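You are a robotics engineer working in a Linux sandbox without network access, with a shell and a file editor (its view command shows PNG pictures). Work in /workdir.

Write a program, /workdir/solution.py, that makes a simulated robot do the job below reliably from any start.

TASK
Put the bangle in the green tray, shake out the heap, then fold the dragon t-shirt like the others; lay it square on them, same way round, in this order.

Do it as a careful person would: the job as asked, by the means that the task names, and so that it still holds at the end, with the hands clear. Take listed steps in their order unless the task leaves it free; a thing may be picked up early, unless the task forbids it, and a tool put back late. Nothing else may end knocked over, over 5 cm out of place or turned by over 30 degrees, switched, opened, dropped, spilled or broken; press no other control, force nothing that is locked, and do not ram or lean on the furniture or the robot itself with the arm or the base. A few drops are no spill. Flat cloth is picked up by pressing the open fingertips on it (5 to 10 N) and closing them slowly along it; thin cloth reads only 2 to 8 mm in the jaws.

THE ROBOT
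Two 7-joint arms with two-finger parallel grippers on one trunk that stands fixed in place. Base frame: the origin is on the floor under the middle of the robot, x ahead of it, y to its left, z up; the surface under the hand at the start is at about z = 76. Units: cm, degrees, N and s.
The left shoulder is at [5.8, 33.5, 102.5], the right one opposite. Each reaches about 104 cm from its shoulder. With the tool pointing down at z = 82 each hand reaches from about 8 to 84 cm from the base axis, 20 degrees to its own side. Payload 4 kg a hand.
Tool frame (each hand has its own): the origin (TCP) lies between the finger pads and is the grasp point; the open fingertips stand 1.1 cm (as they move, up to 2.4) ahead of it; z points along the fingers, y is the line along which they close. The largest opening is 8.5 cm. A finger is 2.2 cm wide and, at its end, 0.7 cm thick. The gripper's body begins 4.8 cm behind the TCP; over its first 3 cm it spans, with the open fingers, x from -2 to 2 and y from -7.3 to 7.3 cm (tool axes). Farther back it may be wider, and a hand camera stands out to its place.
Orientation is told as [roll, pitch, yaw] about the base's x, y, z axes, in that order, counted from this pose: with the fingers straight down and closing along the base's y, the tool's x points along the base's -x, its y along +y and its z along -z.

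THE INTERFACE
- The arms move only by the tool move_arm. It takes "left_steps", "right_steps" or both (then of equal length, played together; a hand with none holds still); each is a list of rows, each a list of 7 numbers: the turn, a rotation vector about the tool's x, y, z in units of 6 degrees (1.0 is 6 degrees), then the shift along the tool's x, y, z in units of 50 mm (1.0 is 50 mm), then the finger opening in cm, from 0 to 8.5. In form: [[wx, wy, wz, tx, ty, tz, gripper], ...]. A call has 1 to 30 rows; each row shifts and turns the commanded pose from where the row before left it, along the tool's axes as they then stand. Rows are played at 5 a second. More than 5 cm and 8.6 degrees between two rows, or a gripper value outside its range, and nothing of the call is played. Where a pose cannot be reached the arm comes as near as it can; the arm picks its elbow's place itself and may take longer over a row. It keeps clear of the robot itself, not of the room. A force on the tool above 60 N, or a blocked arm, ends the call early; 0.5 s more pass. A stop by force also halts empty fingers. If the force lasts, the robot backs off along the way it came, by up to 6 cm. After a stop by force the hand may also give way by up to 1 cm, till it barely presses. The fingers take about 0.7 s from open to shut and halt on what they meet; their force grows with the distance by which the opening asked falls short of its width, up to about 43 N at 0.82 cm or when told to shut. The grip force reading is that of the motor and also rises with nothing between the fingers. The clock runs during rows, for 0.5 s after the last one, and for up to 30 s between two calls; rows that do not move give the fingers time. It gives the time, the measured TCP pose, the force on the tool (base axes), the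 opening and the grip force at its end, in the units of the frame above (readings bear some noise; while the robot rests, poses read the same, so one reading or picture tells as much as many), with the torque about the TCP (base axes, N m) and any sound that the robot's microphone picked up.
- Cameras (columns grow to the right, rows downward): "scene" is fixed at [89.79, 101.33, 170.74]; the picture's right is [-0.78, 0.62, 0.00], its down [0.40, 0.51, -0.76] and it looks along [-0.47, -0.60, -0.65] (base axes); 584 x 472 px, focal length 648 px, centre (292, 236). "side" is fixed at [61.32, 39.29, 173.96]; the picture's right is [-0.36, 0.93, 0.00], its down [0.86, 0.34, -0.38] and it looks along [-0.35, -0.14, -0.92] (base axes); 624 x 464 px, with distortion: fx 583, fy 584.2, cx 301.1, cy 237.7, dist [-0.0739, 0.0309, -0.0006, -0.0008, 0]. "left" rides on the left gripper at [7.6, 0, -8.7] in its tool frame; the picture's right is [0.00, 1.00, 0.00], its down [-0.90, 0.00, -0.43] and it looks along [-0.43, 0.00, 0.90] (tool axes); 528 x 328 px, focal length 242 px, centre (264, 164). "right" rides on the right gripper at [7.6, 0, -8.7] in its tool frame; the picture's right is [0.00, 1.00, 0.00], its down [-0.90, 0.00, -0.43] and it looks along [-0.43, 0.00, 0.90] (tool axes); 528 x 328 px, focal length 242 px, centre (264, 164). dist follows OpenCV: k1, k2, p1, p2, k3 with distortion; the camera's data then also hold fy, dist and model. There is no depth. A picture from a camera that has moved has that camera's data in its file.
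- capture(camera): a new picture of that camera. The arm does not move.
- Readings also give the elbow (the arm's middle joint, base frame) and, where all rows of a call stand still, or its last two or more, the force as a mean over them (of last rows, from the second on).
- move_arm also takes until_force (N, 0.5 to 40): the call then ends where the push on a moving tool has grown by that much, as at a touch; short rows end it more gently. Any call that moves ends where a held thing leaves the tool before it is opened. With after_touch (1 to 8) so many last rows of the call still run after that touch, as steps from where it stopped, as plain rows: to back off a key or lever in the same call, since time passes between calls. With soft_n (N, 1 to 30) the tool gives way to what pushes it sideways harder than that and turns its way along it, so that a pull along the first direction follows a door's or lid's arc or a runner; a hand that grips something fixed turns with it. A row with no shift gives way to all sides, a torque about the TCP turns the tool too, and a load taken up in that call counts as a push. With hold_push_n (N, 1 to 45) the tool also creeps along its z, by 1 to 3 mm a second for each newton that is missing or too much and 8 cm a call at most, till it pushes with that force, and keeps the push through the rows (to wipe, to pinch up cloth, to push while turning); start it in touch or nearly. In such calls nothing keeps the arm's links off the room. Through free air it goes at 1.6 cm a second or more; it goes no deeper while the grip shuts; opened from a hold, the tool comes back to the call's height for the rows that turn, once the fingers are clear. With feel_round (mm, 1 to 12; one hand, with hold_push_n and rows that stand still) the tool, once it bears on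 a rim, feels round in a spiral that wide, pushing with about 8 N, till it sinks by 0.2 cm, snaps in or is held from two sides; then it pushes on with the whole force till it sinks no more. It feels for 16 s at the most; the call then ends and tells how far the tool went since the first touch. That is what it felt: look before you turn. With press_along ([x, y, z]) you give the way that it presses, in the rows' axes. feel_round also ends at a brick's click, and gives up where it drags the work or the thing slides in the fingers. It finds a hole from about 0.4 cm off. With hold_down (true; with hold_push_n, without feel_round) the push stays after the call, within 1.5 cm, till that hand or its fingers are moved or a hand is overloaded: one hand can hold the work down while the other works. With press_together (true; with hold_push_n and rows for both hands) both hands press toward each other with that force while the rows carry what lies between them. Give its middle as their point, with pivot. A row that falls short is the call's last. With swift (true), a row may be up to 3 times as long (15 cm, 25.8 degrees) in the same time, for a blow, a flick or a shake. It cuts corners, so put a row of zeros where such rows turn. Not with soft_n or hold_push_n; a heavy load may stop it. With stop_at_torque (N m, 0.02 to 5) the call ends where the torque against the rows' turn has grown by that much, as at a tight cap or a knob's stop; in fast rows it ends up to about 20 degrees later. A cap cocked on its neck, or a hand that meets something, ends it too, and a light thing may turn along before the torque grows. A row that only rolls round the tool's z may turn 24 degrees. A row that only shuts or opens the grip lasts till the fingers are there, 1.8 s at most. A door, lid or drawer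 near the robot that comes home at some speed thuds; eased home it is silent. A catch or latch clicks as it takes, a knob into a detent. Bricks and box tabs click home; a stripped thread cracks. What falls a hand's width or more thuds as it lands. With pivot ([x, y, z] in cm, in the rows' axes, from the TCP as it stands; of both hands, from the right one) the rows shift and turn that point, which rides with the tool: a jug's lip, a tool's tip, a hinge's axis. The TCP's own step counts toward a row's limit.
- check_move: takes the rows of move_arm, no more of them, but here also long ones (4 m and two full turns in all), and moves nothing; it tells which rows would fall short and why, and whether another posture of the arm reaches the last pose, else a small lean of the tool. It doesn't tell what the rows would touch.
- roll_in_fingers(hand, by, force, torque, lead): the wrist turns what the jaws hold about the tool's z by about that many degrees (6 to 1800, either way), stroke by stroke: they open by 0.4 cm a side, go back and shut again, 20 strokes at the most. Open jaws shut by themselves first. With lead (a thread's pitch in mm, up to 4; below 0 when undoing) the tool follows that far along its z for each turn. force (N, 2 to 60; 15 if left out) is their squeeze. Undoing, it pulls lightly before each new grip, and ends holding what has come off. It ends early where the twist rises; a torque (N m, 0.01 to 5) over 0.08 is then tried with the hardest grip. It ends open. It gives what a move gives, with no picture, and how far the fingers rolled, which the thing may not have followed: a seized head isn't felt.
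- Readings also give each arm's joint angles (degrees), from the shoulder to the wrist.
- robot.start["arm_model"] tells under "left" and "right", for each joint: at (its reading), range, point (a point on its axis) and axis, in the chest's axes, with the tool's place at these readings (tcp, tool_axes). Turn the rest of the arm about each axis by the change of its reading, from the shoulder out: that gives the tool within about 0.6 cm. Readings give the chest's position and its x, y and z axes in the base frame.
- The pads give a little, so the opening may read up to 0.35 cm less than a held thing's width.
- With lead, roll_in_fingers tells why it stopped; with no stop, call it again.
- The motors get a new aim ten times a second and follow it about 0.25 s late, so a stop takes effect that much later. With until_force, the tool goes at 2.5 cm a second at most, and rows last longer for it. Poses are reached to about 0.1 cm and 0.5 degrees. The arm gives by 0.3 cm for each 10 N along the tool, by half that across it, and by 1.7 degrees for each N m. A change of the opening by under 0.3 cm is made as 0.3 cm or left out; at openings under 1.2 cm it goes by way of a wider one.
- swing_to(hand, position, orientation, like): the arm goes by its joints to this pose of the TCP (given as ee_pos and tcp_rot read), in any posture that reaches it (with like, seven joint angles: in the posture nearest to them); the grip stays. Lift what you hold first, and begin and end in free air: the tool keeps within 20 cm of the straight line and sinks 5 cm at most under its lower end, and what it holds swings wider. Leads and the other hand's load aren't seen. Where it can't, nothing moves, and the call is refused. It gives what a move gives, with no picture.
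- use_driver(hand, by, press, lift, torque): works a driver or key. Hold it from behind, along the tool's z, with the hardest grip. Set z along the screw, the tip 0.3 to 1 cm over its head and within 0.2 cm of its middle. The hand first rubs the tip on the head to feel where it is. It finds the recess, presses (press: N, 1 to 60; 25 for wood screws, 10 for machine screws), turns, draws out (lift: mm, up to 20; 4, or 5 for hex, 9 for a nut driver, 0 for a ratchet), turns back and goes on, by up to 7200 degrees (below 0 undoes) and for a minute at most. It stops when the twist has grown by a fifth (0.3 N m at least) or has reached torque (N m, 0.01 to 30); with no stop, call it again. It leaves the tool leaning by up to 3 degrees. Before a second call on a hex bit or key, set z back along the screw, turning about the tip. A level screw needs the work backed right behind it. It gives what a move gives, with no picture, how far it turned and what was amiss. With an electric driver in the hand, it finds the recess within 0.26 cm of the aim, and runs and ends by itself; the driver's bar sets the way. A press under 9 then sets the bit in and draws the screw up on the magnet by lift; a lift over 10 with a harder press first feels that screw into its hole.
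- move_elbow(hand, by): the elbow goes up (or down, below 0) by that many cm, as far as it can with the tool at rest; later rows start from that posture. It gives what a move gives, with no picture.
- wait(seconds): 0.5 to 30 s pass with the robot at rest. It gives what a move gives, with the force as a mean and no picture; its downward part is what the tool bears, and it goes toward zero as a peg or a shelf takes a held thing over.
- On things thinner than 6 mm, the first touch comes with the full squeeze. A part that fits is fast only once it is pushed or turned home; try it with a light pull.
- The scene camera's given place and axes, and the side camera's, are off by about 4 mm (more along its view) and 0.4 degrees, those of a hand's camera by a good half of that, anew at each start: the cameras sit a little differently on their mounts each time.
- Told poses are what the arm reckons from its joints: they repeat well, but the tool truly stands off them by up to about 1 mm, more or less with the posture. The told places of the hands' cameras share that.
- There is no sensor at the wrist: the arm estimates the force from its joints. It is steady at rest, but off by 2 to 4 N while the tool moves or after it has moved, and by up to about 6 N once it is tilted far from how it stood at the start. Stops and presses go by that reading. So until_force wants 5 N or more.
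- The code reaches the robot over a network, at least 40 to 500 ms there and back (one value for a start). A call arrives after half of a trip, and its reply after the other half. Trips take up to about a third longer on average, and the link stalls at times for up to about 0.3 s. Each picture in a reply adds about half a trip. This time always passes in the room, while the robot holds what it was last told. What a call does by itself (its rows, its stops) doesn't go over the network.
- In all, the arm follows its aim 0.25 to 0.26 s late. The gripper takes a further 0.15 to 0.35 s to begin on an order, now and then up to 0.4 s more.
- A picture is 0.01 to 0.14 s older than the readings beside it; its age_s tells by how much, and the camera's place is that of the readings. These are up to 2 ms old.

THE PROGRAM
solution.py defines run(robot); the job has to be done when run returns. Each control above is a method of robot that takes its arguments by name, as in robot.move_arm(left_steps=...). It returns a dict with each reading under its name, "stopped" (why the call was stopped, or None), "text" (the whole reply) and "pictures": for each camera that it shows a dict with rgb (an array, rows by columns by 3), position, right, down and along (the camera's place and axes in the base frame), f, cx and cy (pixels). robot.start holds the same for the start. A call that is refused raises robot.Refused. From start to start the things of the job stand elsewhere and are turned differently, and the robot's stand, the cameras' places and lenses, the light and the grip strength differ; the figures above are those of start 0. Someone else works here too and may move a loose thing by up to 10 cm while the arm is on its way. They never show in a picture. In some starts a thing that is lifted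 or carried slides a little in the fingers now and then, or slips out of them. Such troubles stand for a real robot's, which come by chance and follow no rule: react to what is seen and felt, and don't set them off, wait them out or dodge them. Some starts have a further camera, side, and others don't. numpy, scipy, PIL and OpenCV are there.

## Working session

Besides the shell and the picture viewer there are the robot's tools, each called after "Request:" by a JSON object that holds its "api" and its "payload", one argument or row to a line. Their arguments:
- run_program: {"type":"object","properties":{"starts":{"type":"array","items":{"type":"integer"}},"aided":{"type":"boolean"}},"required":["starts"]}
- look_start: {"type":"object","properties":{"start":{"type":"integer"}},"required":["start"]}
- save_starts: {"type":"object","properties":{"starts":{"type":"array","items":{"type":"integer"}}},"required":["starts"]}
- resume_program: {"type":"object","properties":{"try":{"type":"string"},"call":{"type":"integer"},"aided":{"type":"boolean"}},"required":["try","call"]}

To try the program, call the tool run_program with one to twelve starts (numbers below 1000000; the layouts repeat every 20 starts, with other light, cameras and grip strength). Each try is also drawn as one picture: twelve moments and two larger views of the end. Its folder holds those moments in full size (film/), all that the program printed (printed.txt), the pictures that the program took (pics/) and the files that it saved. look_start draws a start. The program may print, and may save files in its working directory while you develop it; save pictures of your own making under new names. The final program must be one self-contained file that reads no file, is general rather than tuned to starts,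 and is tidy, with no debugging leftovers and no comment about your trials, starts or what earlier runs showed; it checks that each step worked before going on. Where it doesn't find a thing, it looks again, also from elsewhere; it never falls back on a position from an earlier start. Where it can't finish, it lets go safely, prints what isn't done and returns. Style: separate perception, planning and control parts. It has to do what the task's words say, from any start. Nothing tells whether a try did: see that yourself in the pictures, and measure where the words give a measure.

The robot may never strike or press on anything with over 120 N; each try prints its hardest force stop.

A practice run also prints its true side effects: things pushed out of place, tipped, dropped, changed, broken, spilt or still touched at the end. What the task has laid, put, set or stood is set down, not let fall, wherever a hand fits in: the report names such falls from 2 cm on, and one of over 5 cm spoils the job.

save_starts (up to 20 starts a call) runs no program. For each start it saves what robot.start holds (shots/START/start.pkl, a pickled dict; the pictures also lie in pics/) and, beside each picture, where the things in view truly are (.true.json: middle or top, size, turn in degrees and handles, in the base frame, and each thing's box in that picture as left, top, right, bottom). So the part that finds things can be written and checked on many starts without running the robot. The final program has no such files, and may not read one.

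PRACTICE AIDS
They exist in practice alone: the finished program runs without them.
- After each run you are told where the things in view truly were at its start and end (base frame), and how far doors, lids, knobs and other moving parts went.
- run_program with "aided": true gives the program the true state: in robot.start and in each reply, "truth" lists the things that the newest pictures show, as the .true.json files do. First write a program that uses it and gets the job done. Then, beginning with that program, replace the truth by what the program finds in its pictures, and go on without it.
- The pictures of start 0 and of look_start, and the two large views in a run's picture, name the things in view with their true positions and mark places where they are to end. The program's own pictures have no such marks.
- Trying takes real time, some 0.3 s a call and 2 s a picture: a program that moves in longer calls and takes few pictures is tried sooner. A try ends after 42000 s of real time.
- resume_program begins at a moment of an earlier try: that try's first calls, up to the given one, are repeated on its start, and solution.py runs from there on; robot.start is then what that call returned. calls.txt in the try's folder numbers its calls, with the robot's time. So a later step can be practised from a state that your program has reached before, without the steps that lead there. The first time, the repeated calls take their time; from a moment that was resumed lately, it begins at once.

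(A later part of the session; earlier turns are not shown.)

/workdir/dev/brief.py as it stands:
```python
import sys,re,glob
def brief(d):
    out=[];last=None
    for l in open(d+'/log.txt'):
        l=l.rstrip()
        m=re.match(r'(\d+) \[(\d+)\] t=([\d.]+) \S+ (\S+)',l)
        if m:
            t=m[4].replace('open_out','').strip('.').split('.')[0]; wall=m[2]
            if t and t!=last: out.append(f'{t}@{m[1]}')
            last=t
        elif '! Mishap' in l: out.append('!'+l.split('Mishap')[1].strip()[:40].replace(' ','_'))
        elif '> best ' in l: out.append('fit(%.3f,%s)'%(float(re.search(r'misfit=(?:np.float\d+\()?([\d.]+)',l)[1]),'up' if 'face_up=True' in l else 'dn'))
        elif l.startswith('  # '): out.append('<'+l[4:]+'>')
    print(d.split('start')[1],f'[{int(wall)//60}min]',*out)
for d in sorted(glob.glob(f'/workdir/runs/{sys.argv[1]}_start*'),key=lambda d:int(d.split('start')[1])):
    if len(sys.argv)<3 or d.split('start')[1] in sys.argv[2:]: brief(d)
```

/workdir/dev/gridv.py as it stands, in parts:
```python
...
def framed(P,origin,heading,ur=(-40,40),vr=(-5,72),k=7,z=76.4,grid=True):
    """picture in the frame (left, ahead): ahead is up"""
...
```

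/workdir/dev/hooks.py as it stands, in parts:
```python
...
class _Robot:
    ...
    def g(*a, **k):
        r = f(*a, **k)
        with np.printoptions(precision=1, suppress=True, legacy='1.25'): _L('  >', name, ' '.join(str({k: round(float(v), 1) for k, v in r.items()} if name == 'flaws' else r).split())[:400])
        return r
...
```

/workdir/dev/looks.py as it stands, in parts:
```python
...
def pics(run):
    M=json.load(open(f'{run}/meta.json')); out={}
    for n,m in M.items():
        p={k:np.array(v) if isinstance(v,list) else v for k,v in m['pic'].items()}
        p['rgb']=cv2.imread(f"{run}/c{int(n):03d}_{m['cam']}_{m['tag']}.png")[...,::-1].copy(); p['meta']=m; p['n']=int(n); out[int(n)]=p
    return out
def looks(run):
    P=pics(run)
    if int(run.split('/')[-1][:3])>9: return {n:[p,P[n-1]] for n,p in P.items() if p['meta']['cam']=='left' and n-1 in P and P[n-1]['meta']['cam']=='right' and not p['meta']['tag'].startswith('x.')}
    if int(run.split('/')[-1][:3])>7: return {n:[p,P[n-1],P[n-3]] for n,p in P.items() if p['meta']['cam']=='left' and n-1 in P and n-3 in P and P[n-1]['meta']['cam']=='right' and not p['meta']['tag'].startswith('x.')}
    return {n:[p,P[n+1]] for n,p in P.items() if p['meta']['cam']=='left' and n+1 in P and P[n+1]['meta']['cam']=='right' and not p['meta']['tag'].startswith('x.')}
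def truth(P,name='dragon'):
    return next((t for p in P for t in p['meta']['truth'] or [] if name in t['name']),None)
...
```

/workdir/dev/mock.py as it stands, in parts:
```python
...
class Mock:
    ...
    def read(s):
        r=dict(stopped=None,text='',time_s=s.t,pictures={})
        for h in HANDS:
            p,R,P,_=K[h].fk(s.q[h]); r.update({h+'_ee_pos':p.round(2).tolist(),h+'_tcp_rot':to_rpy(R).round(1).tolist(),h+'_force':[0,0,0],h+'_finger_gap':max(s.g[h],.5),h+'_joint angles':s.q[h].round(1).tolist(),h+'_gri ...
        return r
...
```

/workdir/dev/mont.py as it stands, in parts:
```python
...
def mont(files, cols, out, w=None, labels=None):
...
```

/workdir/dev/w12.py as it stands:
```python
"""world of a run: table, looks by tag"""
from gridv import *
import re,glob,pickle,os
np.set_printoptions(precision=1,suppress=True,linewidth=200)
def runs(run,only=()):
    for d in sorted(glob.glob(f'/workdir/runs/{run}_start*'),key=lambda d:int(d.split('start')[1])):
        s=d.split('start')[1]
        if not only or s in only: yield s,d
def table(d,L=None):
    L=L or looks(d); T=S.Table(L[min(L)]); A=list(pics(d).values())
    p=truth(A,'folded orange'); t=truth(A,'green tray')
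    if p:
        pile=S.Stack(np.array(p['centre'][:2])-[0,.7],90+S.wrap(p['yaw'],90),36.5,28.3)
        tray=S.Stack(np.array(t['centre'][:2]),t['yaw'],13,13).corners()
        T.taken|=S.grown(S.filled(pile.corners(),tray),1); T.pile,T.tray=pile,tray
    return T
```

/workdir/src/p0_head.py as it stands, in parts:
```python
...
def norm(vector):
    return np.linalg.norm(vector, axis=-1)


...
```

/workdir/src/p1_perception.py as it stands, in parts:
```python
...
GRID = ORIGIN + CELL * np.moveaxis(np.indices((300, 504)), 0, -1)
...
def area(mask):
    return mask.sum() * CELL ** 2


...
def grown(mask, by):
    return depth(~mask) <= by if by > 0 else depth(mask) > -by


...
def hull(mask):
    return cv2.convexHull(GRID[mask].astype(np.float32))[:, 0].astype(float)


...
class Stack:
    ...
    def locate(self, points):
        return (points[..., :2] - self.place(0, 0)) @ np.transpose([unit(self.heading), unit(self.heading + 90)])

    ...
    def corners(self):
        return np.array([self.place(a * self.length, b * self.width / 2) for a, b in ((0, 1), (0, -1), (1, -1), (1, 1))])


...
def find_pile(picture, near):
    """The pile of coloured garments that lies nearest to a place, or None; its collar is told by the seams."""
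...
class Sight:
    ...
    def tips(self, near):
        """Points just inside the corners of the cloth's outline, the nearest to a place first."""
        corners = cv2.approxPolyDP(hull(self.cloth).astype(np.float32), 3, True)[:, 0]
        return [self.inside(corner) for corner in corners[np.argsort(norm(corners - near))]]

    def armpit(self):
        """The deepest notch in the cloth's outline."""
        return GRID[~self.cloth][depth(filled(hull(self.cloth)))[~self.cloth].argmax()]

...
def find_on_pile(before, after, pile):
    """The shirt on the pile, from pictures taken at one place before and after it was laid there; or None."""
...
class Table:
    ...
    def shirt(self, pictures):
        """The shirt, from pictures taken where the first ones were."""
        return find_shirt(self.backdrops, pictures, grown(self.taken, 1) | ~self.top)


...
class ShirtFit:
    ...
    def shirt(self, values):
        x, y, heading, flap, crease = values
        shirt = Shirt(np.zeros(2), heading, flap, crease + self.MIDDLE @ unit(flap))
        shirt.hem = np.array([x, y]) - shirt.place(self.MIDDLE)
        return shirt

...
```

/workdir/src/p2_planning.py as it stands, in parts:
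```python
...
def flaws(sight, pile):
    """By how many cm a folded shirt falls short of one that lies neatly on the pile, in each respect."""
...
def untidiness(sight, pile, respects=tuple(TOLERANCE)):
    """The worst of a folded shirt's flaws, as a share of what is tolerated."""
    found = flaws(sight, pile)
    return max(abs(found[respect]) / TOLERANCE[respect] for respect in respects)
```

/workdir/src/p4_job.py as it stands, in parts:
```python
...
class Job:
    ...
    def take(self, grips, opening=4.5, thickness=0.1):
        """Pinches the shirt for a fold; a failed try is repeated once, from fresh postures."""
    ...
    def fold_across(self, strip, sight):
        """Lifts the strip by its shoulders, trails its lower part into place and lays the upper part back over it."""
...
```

View /workdir/tmp/m.png

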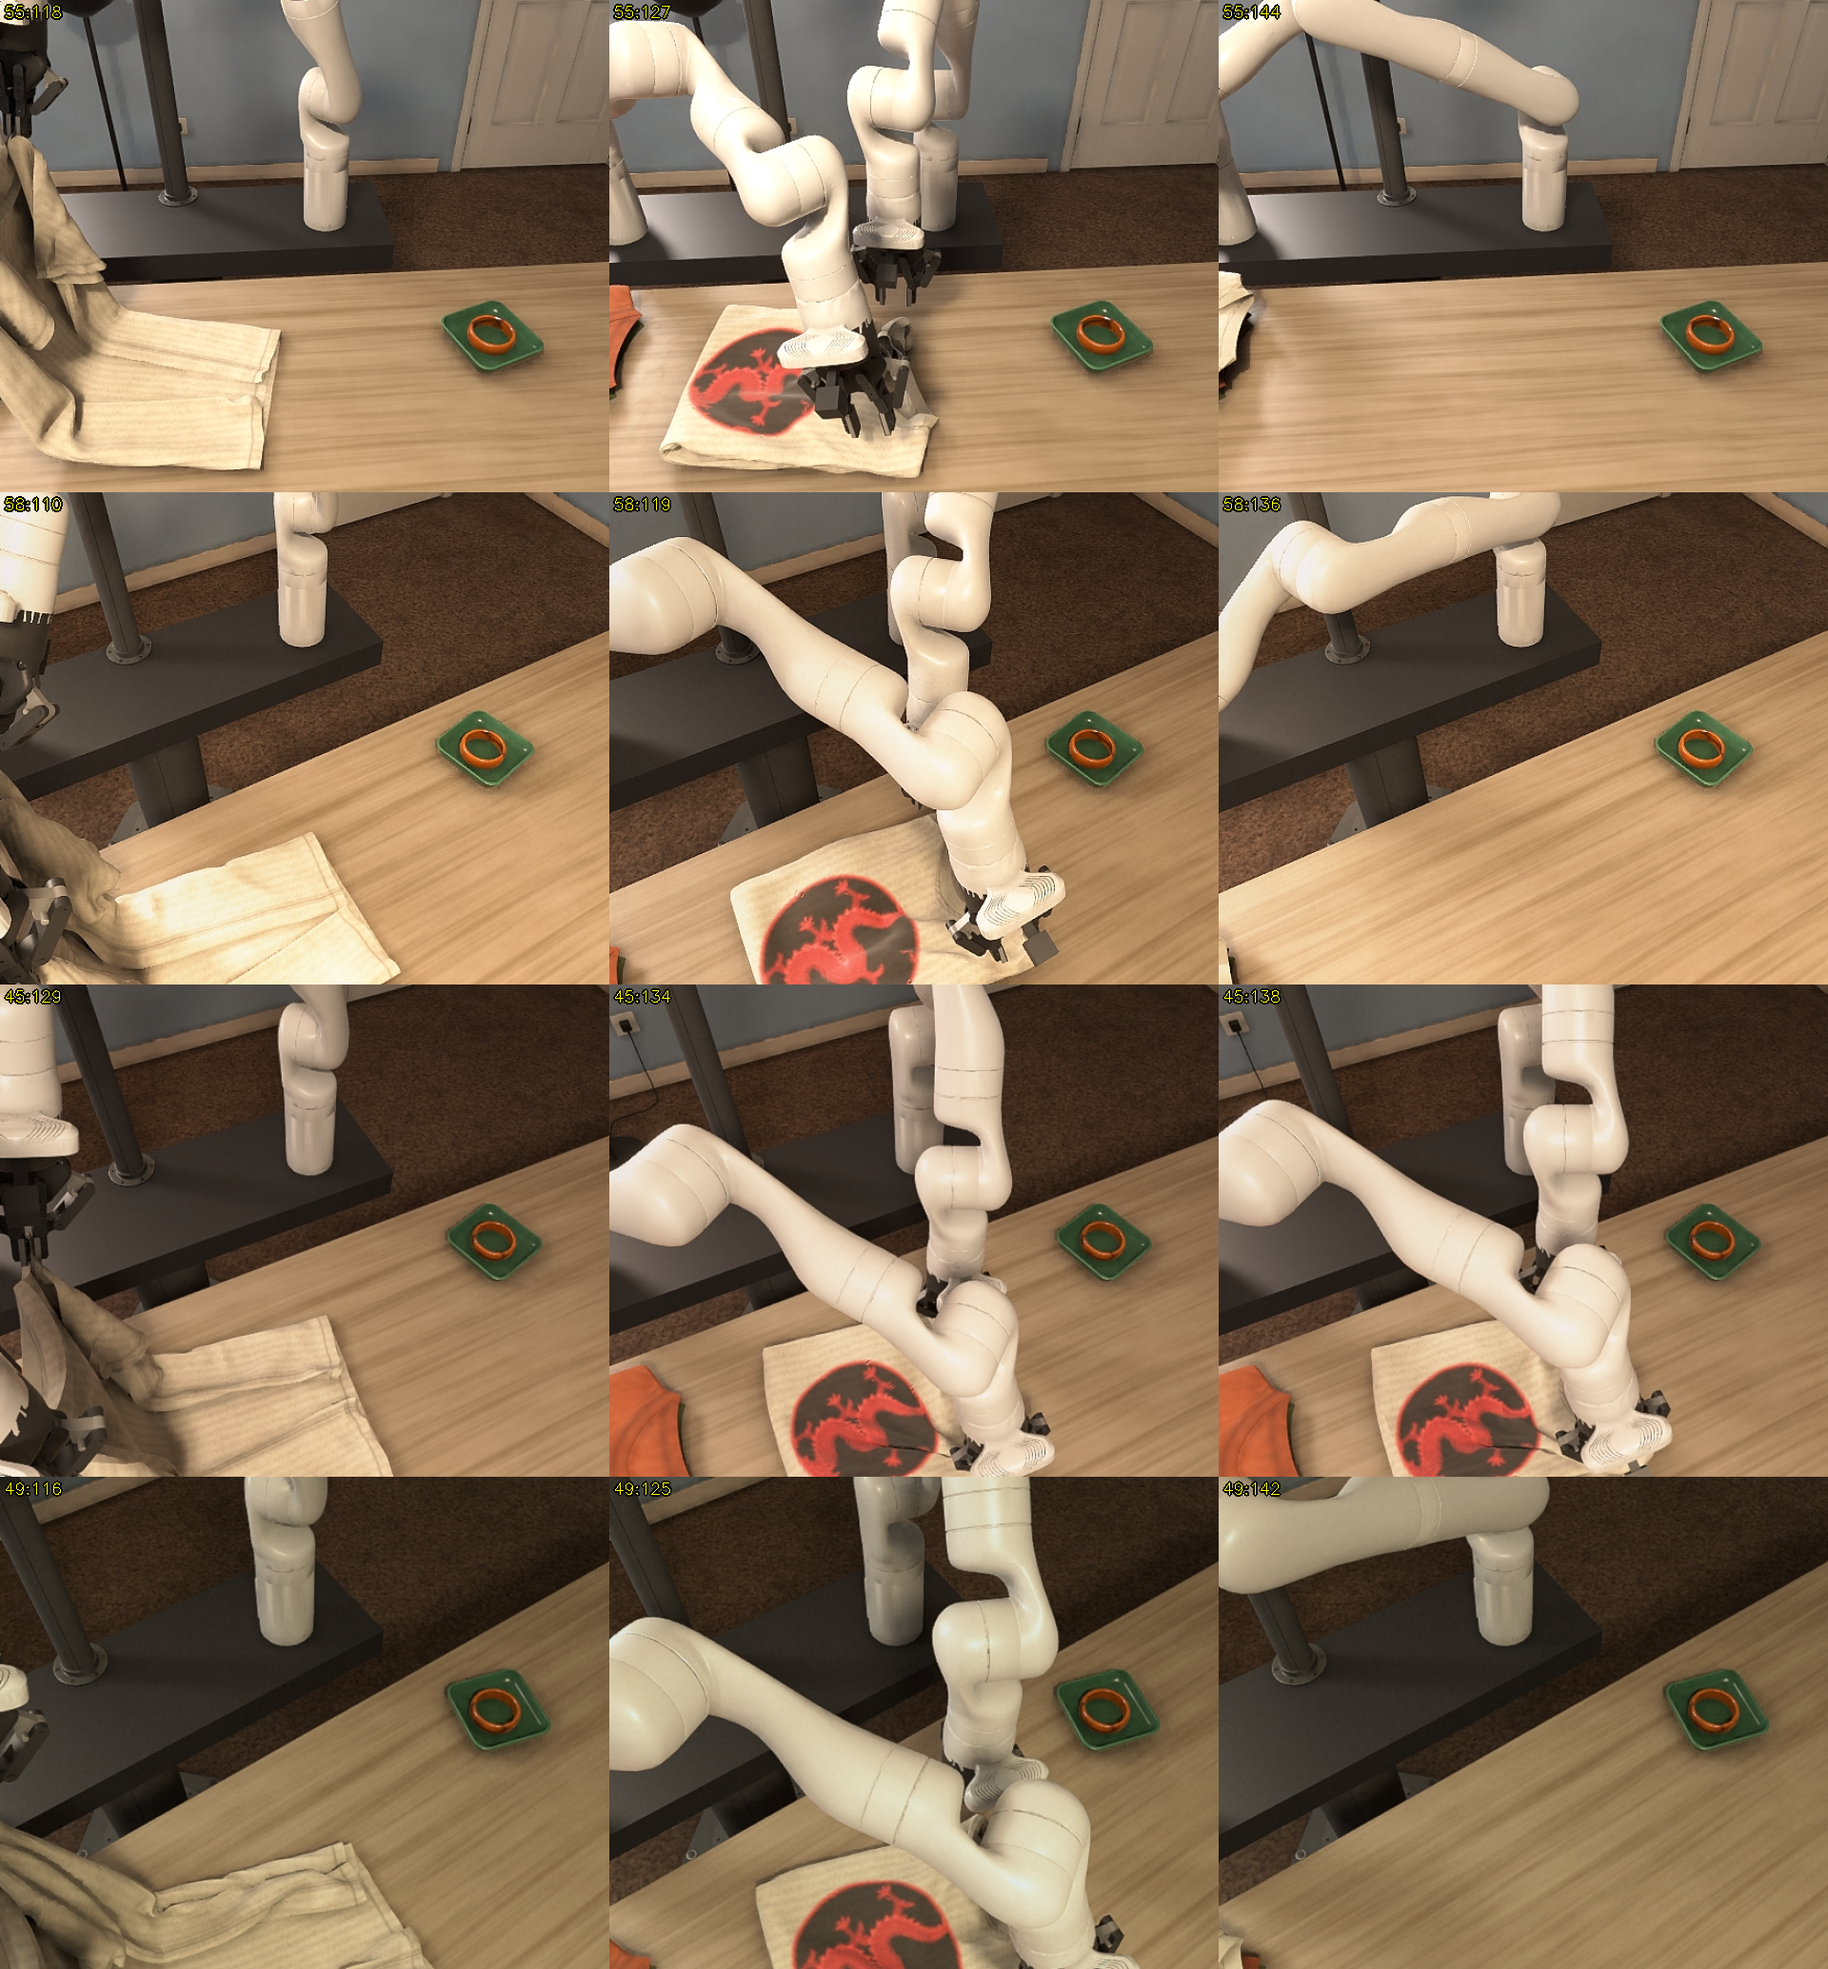

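```bash
cd /workdir/dev; cat > t_pack.py <<'E'
"""t_pack.py RUN COLS starts: packets on the table with where the hands let go"""
from w12 import *
ims=[];lab=[]
for s,d in runs(sys.argv[1],sys.argv[3:]):
    L=looks(d); log=open(d+'/log.txt').read().split('\n')
    for n in [n for n in L if L[n][0]['meta']['tag']=='stack_up']:
        t=truth(L[n]); o=np.array(t['centre'][:2]); im,to=framed(L[n],o,90,(-20,20),(-20,26),10,78,False)
        ls=[l for l in log if re.match(r'\d+ \[.*fold_across.(carry|take.pinch)',l) and n-32<int(l.split()[0])<n]
        P=[np.array([eval(x) for x in re.findall(r' [lr](\[.*?\])',l)]) for l in ls]
        for p,c in zip(P[-2:],((255,0,0),(0,0,255))):
            for q in p: cv2.circle(im,tuple(map(int,to((o[0]-q[0],q[1]-o[1])))),4,c,-1)
        for c in t['own_corners']: cv2.circle(im,tuple(map(int,to((o[0]-c[0],c[1]-o[1])))),4,(0,160,0),-1)
        print(s,re.findall(r' g([\d.]+)',ls[-1]),[l[-110:] for l in log if 'over_hem' in l][:1])
        ims.append(im); lab.append(f'{s}:{n}')
mont(ims,int(sys.argv[2]),'/workdir/tmp/m.png',None,lab)
E
python3 t_pack.py 015 5; grep -A22 "^120 " ../runs/015_start45/log.txt | grep -v " cap " | cut -c1-260
```

```text
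41 ['0.55', '0.48'] ['Stack(middle=array([45.9, -2.9]), heading=83.4885362246809, length=35.7996211201909, width=27.399511124616776)']
45 ['0.68', '0.41'] [' Stack(middle=array([52.3, 6.3]), heading=83.4296088202882, length=35.9283819982975, width=28.129154949003674)']
46 ['0.36', '0.52'] ['Stack(middle=array([50.6, 0.3]), heading=77.34796450617034, length=35.34268598898989, width=26.92540380495802)']
49 ['0.49', '0.65'] ['Stack(middle=array([54.2, 4.3]), heading=82.31000699905188, length=35.79927239789864, width=28.88265966571785)']
53 ['0.49', '0.4'] [' Stack(middle=array([63.1, 8.9]), heading=79.93494882292201, length=36.21215229715197, width=27.9710306782648)']
55 ['0.42', '0.61'] ['ack(middle=array([51.5, 7.7]), heading=79.79165663328394, length=35.820679558165445, width=28.491004714553643)']
57 ['0.44', '0.61'] ['tack(middle=array([59.7, 0.3]), heading=92.32413699143393, length=35.81117955122797, width=26.784285547250487)']
58 ['0.62', '0.43'] ['tack(middle=array([61.3, -2.5]), heading=86.52701618961859, length=35.89007317159021, width=27.25021916470926)']
59 ['0.4', '0.36'] ['ack(middle=array([49.2, 14.3]), heading=85.13944374095779, length=35.66668901853055, width=28.632907170988457)']
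  > box_round Stack(middle=array([68.6, 22.5]), heading=257.51587104797363, length=67.00020265737793, width=28.129154949003674)
121 [4783] t=306.1 +4.5 fold_across.take.pinch 12 l[49.9,-2.9,85.0] F[1,-1,-1] g5.51 q[54,36,9,104,29,20,-60] r[73.7,-8.3,85.4] F[0,0,1] g5.51 q[22,67,5,28,-3,81,-32] 
122 [4801] t=307.6 +1.5 fold_across.take.pinch 4 l[50.0,-3.1,78.6] F[1,0,4] g5.58 q[58,44,15,106,30,10,-64] r[73.6,-8.3,78.4] F[0,0,2] g5.58 q[22,69,5,35,-3,72,-32] 
123 [5035] t=315.6 +8.0 fold_across.take.pinch 5 l[50.1,-3.1,79.0] F[1,1,7] g0.75 q[58,43,15,106,30,10,-64] r[73.5,-8.1,78.8] F[0,2,8] g0.68 q[22,69,5,36,-3,71,-32] 
  > best_frame Shirt(hem=array([ 49., -12.]), heading=86, flap=0.0, crease=99.0, misfit=0.0, face_up=False)
124 [5226] t=322.9 +7.3 fold_across.carry 30 l[36.7,-12.3,111.8] F[0,-1,-2] g0.61 q[43,18,-18,76,8,66,-57] r[60.6,-14.5,112.1] F[-1,0,-1] g0.41 q[20,39,4,36,-2,104,-21] 
128 [5279] t=325.1 +2.2 fold_across.carry 1 l[36.8,-12.5,111.9] F[1,0,0] g0.61 q[43,18,-18,76,8,66,-57] r[60.4,-14.8,111.9] F[1,1,-1] g0.41 q[20,39,6,37,-4,103,-21] 
  > find_hem [[40.6 19.6] [66.8 17.6]]
  > over_hem Stack(middle=array([52.3, 6.3]), heading=83.4296088202882, length=35.9283819982975, width=28.129154949003674)
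133 [5446] t=330.3 +5.2 fold_across.carry 14 l[42.3,21.2,80.2] F[0,1,4] g0.68 q[11,32,-9,117,9,31,-20] r[64.8,18.2,80.4] F[-1,1,2] g0.41 q[42,70,6,31,-6,65,-45] 
137 [5665] t=334.0 +3.7 fold_across.release 3 l[42.3,21.1,86.2] F[-1,0,0] g3.47 q[10,25,-11,114,7,41,-18] r[64.8,18.1,86.0] F[0,0,0] g3.54 q[42,66,6,29,-6,69,-46] 
```

View /workdir/tmp/m.png

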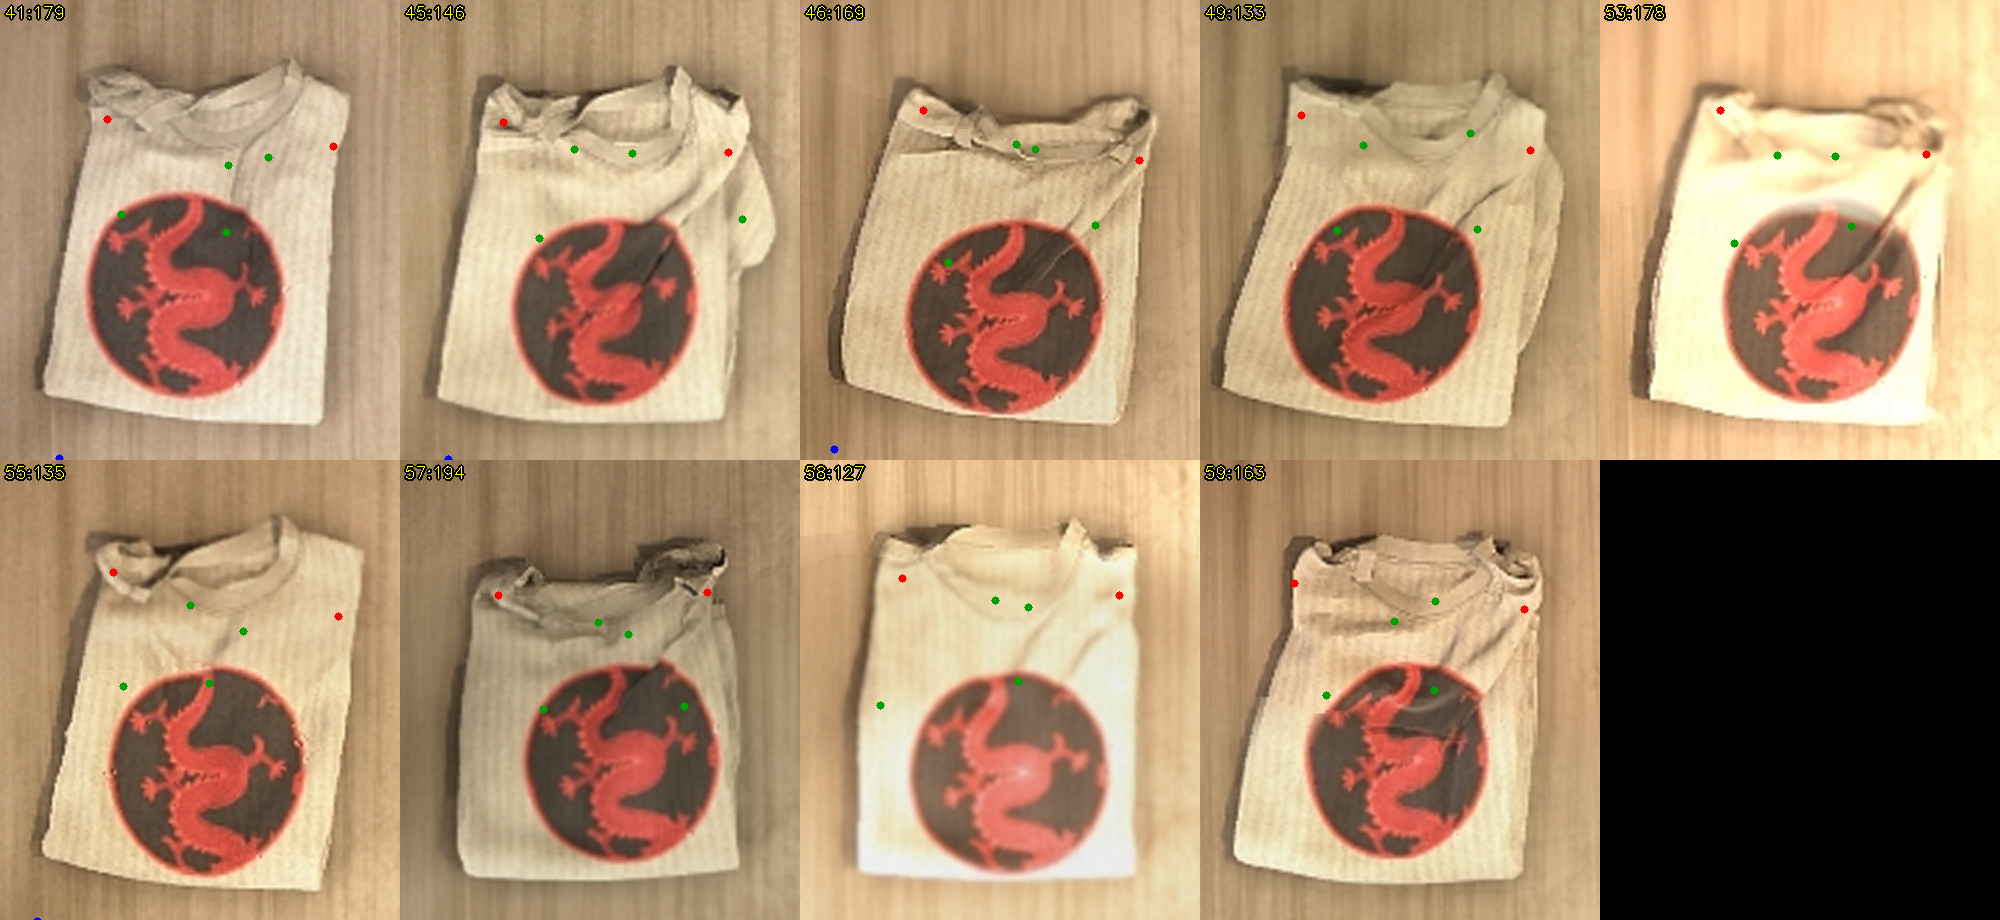

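```bash
cd /workdir/dev; python3 - <<'E'
from w12 import *
ims=[];lab=[]
for s,ns in (('55',(119,120,124,125)),('58',(111,112,116,117)),('45',(130,131,135,136)),('49',(117,118,122,123))):
    A=pics(f'/workdir/runs/015_start{s}')
    for n in ns: ims.append(np.ascontiguousarray(A[n]['rgb'][...,::-1])); lab.append(f'{s}:{n} '+A[n]['meta']['cam'])
mont(ims,4,'/workdir/tmp/m.png',500,lab)
E
grep -h "take.pinch 5\|fold_across.carry 30\|turn_in [0-9]\|lay_on_pile.carry" ../runs/015_start{45,55,58,49}/log.txt | sed -E 's/^[0-9]+ \[[0-9]+\] t=[0-9.]+ \+[0-9.]+ //; s/ [lr]\[[^]]*\]//g; s/ q\[[^]]*\]//g'
```

```text
fold_sides.turn_in.take.pinch 5 F[0,-1,-2] g8.53 F[1,-1,13] g0.41 
fold_sides.turn_in 8 F[1,-1,-2] g8.53 F[0,1,1] g0.31 
fold_sides.turn_in.take.pinch 5 F[-1,0,2] g0.41 F[-1,2,8] g0.41 
fold_sides.turn_in 9 F[0,-2,-2] g0.41 F[2,0,1] g0.37 
fold_sides.turn_in.take.pinch 5 F[1,-3,12] g0.31 F[3,1,14] g0.44 
fold_sides.turn_in 8 F[0,-1,0] g0.31 F[-1,0,3] g0.41 
fold_across.take.pinch 5 F[1,1,7] g0.75 F[0,2,8] g0.68 
fold_across.carry 30 F[0,-1,-2] g0.61 F[-1,0,-1] g0.41 
fold_sides.turn_in.take.pinch 5 F[0,1,-2] g8.51 F[0,1,12] g0.46 
fold_sides.turn_in 7 F[0,1,-2] g8.51 F[-1,-1,1] g0.42 
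fold_sides.turn_in.take.pinch 5 F[-1,3,4] g0.3 F[-3,2,11] g0.34 
fold_sides.turn_in 10 F[0,0,-2] g0.3 F[0,0,2] g0.34 
fold_sides.turn_in.take.pinch 5 F[2,-2,10] g0.3 F[3,-1,15] g0.34 
fold_sides.turn_in 9 F[0,1,1] g0.3 F[0,0,2] g0.34 
fold_across.take.pinch 5 F[-1,-2,11] g0.46 F[-1,3,11] g0.68 
fold_across.carry 30 F[-2,1,0] g0.42 F[-1,0,1] g0.61 
stack_up.lay_on_pile.take.pinch 5 F[4,-2,10] g0.76 F[-1,2,15] g0.84 
stack_up.lay_on_pile.carry 23 F[-1,3,2] g0.65 F[-2,1,3] g0.76 
140 cap scene x.stack_up.lay_on_pile.carry
141 cap left x.stack_up.lay_on_pile.carry
142 cap right x.stack_up.lay_on_pile.carry ([[38.9, -27.4, 80.8], [45.4, -28.7, 80.4], [43.3, -33.3, 81.4], [34.5, -36.4, 80.8]], 0.28)
fold_sides.turn_in.take.pinch 5 F[-2,-4,7] g0.39 F[-3,2,7] g0.39 
fold_sides.turn_in 9 F[0,-2,1] g0.31 F[1,2,1] g0.39 
fold_sides.turn_in.take.pinch 5 F[3,-3,13] g0.51 F[4,0,12] g0.39 
fold_sides.turn_in 13 F[-2,-1,0] g0.23 F[0,2,0] g0.39 
fold_across.take.pinch 5 F[0,0,4] g0.66 F[-2,3,7] g0.74 
fold_across.carry 30 F[1,0,-3] g0.62 F[0,0,-2] g0.43 
stack_up.lay_on_pile.take.pinch 5 F[4,-1,8] g0.74 F[0,2,13] g0.86 
stack_up.lay_on_pile.carry 24 F[2,-2,2] g0.7 F[0,1,0] g0.66 
132 cap scene x.stack_up.lay_on_pile.carry
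133 cap left x.stack_up.lay_on_pile.carry
134 cap right x.stack_up.lay_on_pile.carry ([[59.9, -36.9, 80.8], [63.3, -38.2, 80.5], [61.2, -44.6, 81.7], [45.2, -40.5, 80.0]], 0.29)
fold_sides.turn_in.take.pinch 5 F[2,-1,0] g8.51 F[2,-1,11] g0.4 
fold_sides.turn_in 8 F[2,0,0] g8.51 F[0,0,1] g0.36 
fold_sides.turn_in.take.pinch 5 F[1,2,6] g0.32 F[-4,-2,6] g0.32 
fold_sides.turn_in 9 F[1,-1,0] g0.32 F[0,-2,-1] g0.32 
fold_sides.turn_in.take.pinch 5 F[2,1,14] g0.36 F[3,0,13] g0.36 
fold_sides.turn_in 8 F[-1,-1,0] g0.36 F[-2,1,1] g0.36 
fold_across.take.pinch 5 F[0,0,9] g0.65 F[-2,1,7] g0.72 
fold_across.carry 30 F[0,1,0] g0.49 F[0,0,0] g0.65 
stack_up.lay_on_pile.take.pinch 5 F[4,-1,11] g0.65 F[-1,0,10] g0.72 
stack_up.lay_on_pile.carry 24 F[1,3,3] g0.43 F[-1,-1,0] g0.59 
138 cap scene x.stack_up.lay_on_pile.carry
139 cap left x.stack_up.lay_on_pile.carry
140 cap right x.stack_up.lay_on_pile.carry ([[36.5, -31.1, 80.9], [48.8, -27.8, 80.9], [51.9, -37.0, 81.0], [37.3, -39.5, 83.3]], 0.3)
```

View /workdir/tmp/m.png

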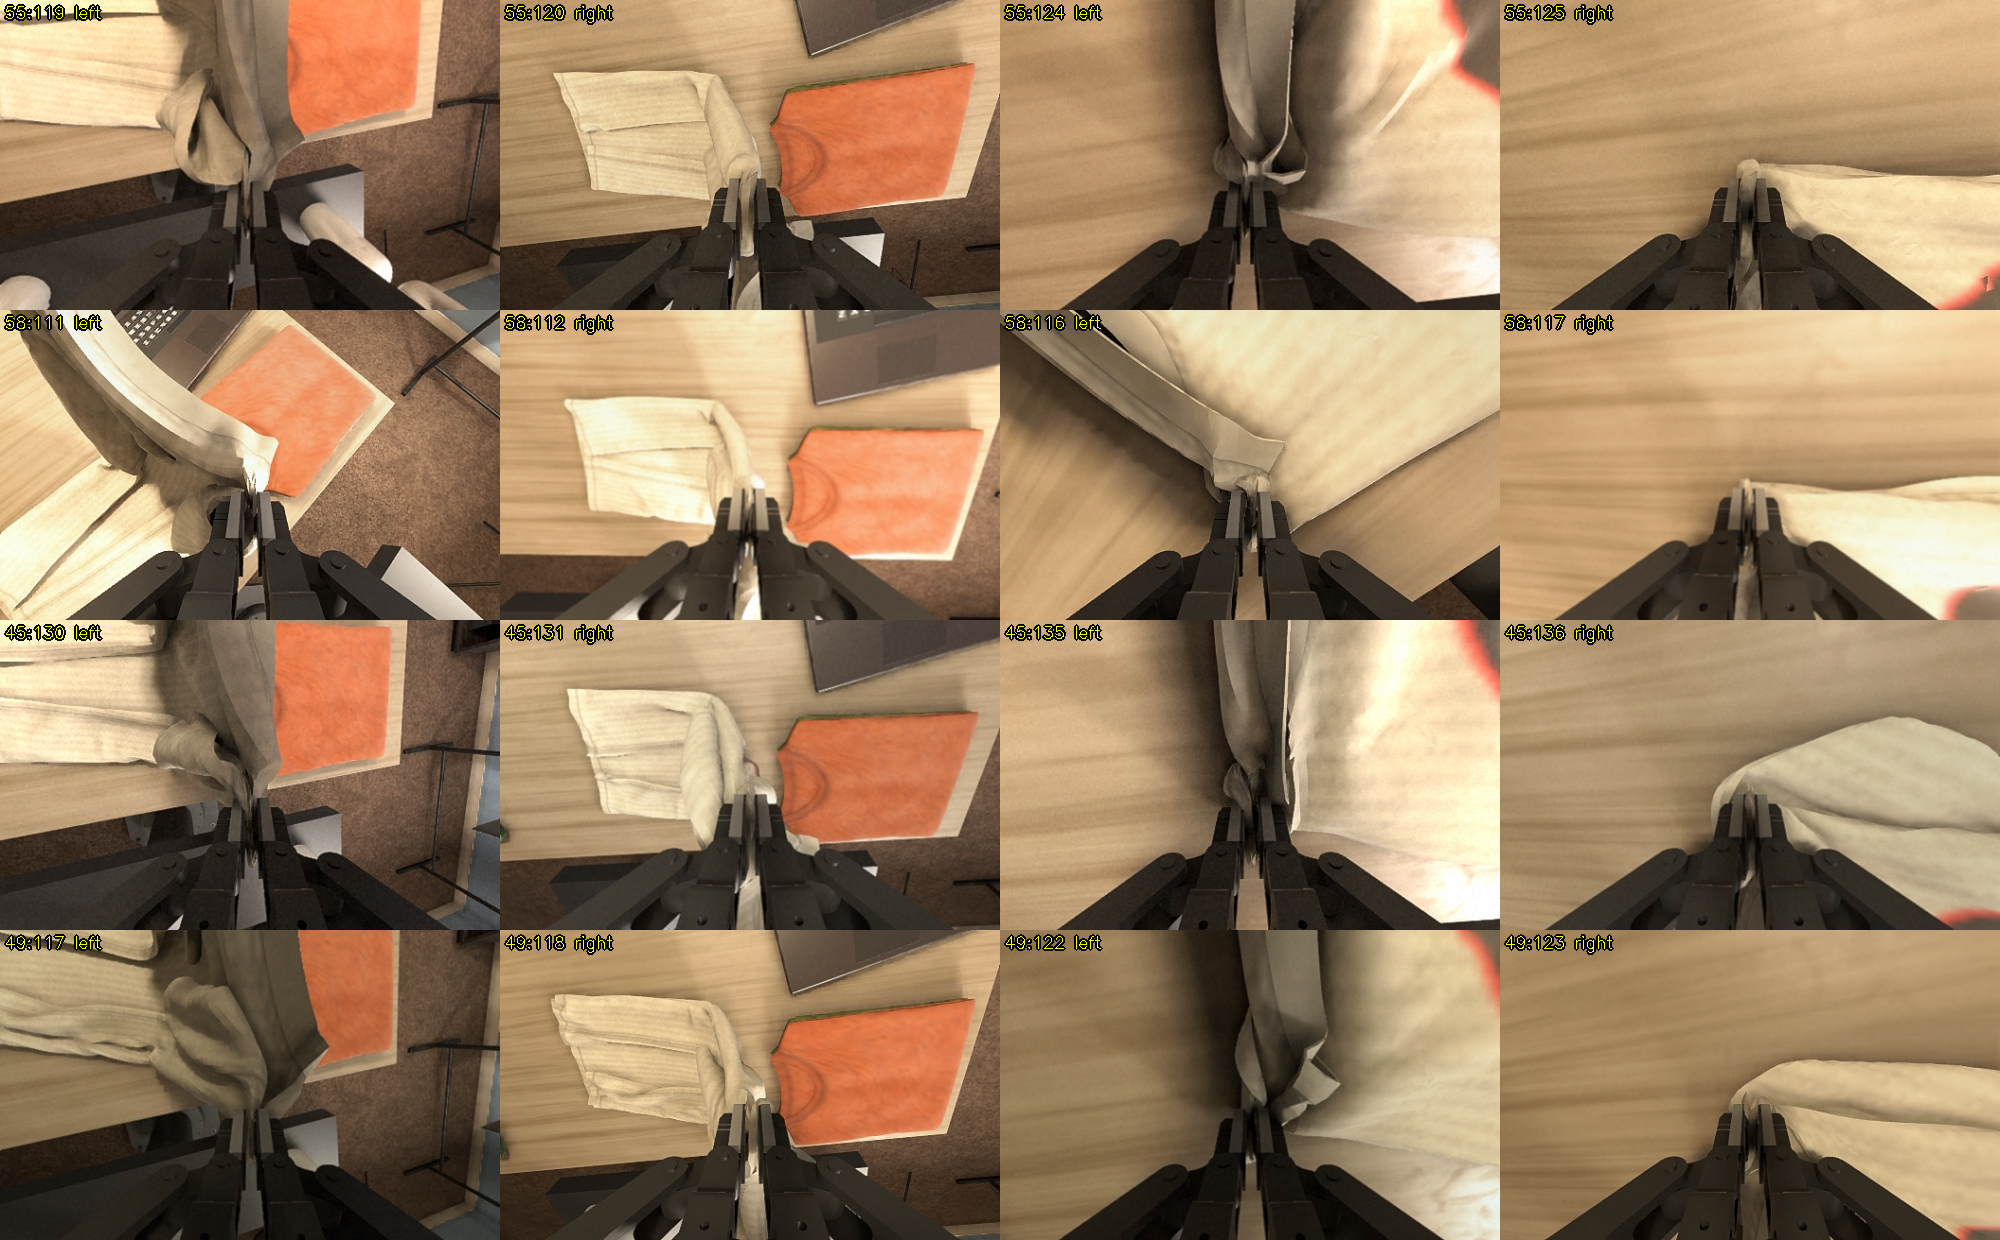

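```bash
cd /workdir/dev
cat > t_open.py <<'E'
"""t_open.py RUN COLS starts: the looks of open_out, with the next grip of take_heap"""
from w12 import *
ims=[];lab=[]
for s,d in runs(sys.argv[1],sys.argv[3:]):
    L=looks(d); T=table(d,L)
    for n in [n for n in L if L[n][0]['meta']['tag']=='open_out']:
        g=T.shirt(L[n]); o=S.GRID[g.cloth].mean(0); im,to=framed(L[n],o,90,(-36,36),(-44,44),3.4,76.4,False)
        h=S.hull(g.cloth); ln=S.norm(h[:,None]-h).max(); a=S.area(g.cloth)
        if os.environ.get('SMALL') and a>2000: continue
        mark=lambda c,col,r=3:cv2.circle(im,tuple(map(int,to((o[0]-c[0],c[1]-o[1])))),r,col,-1 if r<5 else 1)
        t=truth(L[n])
        if t:
            for c,col in zip(t['own_corners']+[t['neck']],((255,0,0),(0,0,255),(0,140,255),(255,200,0),(255,0,255))): mark(c,col)
        mark(g.tips(g.armpit())[0],(0,0,0),7)
        ims.append(im); lab.append(f'{s}:{n} A{a:.0f} L{ln:.0f}')
mont(ims,int(sys.argv[2]),'/workdir/tmp/m.png',None,lab)
E
python3 t_open.py 015 8 42 50 56 41 46 53 57; python3 brief.py 015 42 50 56 | cut -c1-200 | head -60
```

```text
42 [130min] <pile trail> get_ready@1 put_bangle_away@3 survey@29 take_heap@37 shake_out@39 fit(0.080,up) lay_by_side@69 !the_fingers_hold_nothing put_down@74 swing@77 take_heap@80 shake_out@84 fit(0.0
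50 [133min] <pile hang> get_ready@1 put_bangle_away@3 survey@25 take_heap@34 shake_out@36 fit(0.059,dn) take_end@66 spread@70 swing@87 take_heap@90 shake_out@94 fit(0.043,dn) lay_by_side@124 fit(0.113
56 [127min] <pile hang> get_ready@1 put_bangle_away@3 survey@27 take_heap@36 shake_out@38 take_heap@68 shake_out@72 !the_fingers_hold_nothing put_down@74 take_heap@78 shake_out@86 take_heap@116 shake_
```

View /workdir/tmp/m.png

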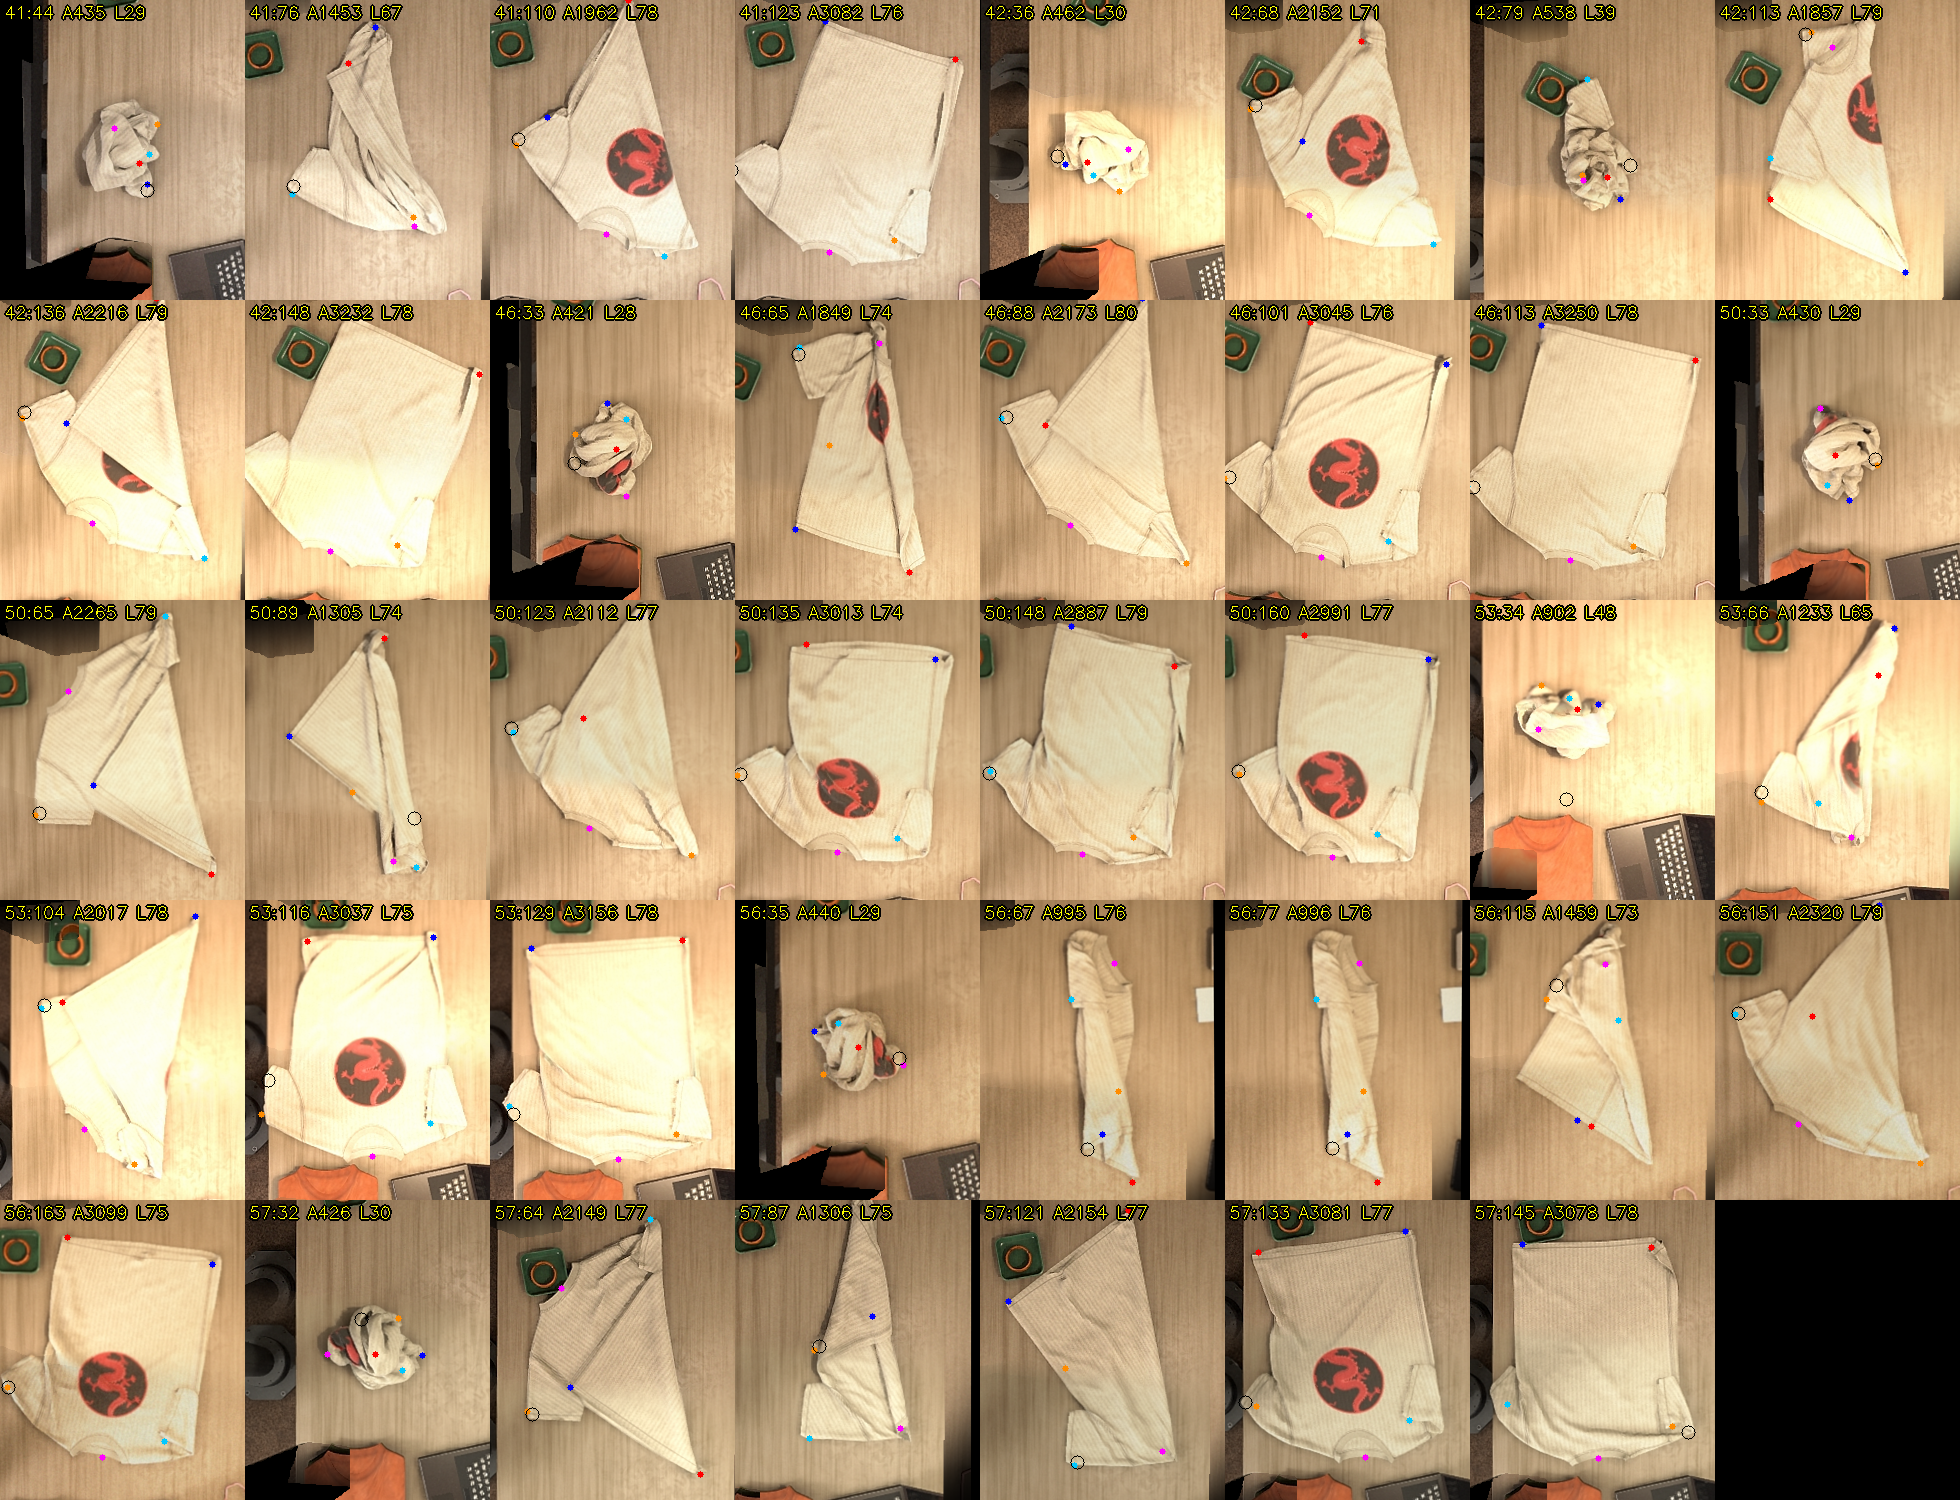

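```bash
cd /workdir/dev; cat > t_onpile.py <<'E'
"""t_onpile.py RUN COLS starts: on-pile picture, mask, and the pile's own outline"""
from w12 import *
ims=[];lab=[]; K=int(os.environ.get('K',11))
for s,d in runs(sys.argv[1],sys.argv[3:]):
    for n,p in pics(d).items():
        if p['meta']['cam']=='right' and p['position'][1]<-20 and p['position'][2]>115 and p['meta']['tag'].startswith('stack_up'):
            if 'measure_pile' in p['meta']['tag']: before=p; continue
            pile=S.find_pile(before,np.array(before['position'][:2])); g=S.find_on_pile(before,p,pile)
            im,to=framed([p],pile.middle,pile.heading,(-20,20),(-23,23),K,81.3,False)
            loc=lambda q:to((pile.locate(q)-(pile.length/2,0))[...,::-1])
            cv2.polylines(im,[loc(pile.corners())],True,(255,0,0),1)
            if g:
                if not os.environ.get('CLEAN'):
                    for c in loc(S.GRID[g.cloth&~S.grown(g.cloth,-.34)])[::2]: cv2.circle(im,tuple(map(int,c)),1,(0,130,0),-1)
                print(s,n,'pile %.1f x %.1f'%(pile.length,pile.width),*[f'{k} {v:.1f}' for k,v in S.flaws(g,pile).items()],'->',round(S.untidiness(g,pile),2))
            ims.append(im); lab.append(f'{s}:{n}')
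mont(ims,int(sys.argv[2]),'/workdir/tmp/m.png',None,lab)
E
python3 t_onpile.py 015 4 49 55 58 59
```

```text
49 148 pile 35.8 x 27.7 length 1.4 width 4.4 sides 1.3 collar 1.5 print 1.5 ridges 0.6 place 2.9 -> 1.82
55 150 pile 35.9 x 27.8 length 2.2 width 2.4 sides 0.5 collar 0.8 print -1.3 ridges 1.3 place 1.9 -> 1.15
58 142 pile 35.8 x 27.7 length 0.4 width 4.2 sides 0.9 collar 2.2 print 0.3 ridges 0.9 place 2.8 -> 1.74
59 178 pile 35.7 x 27.7 length 1.2 width 2.6 sides 0.8 collar 0.0 print -1.6 ridges 0.9 place 2.1 -> 1.09
```

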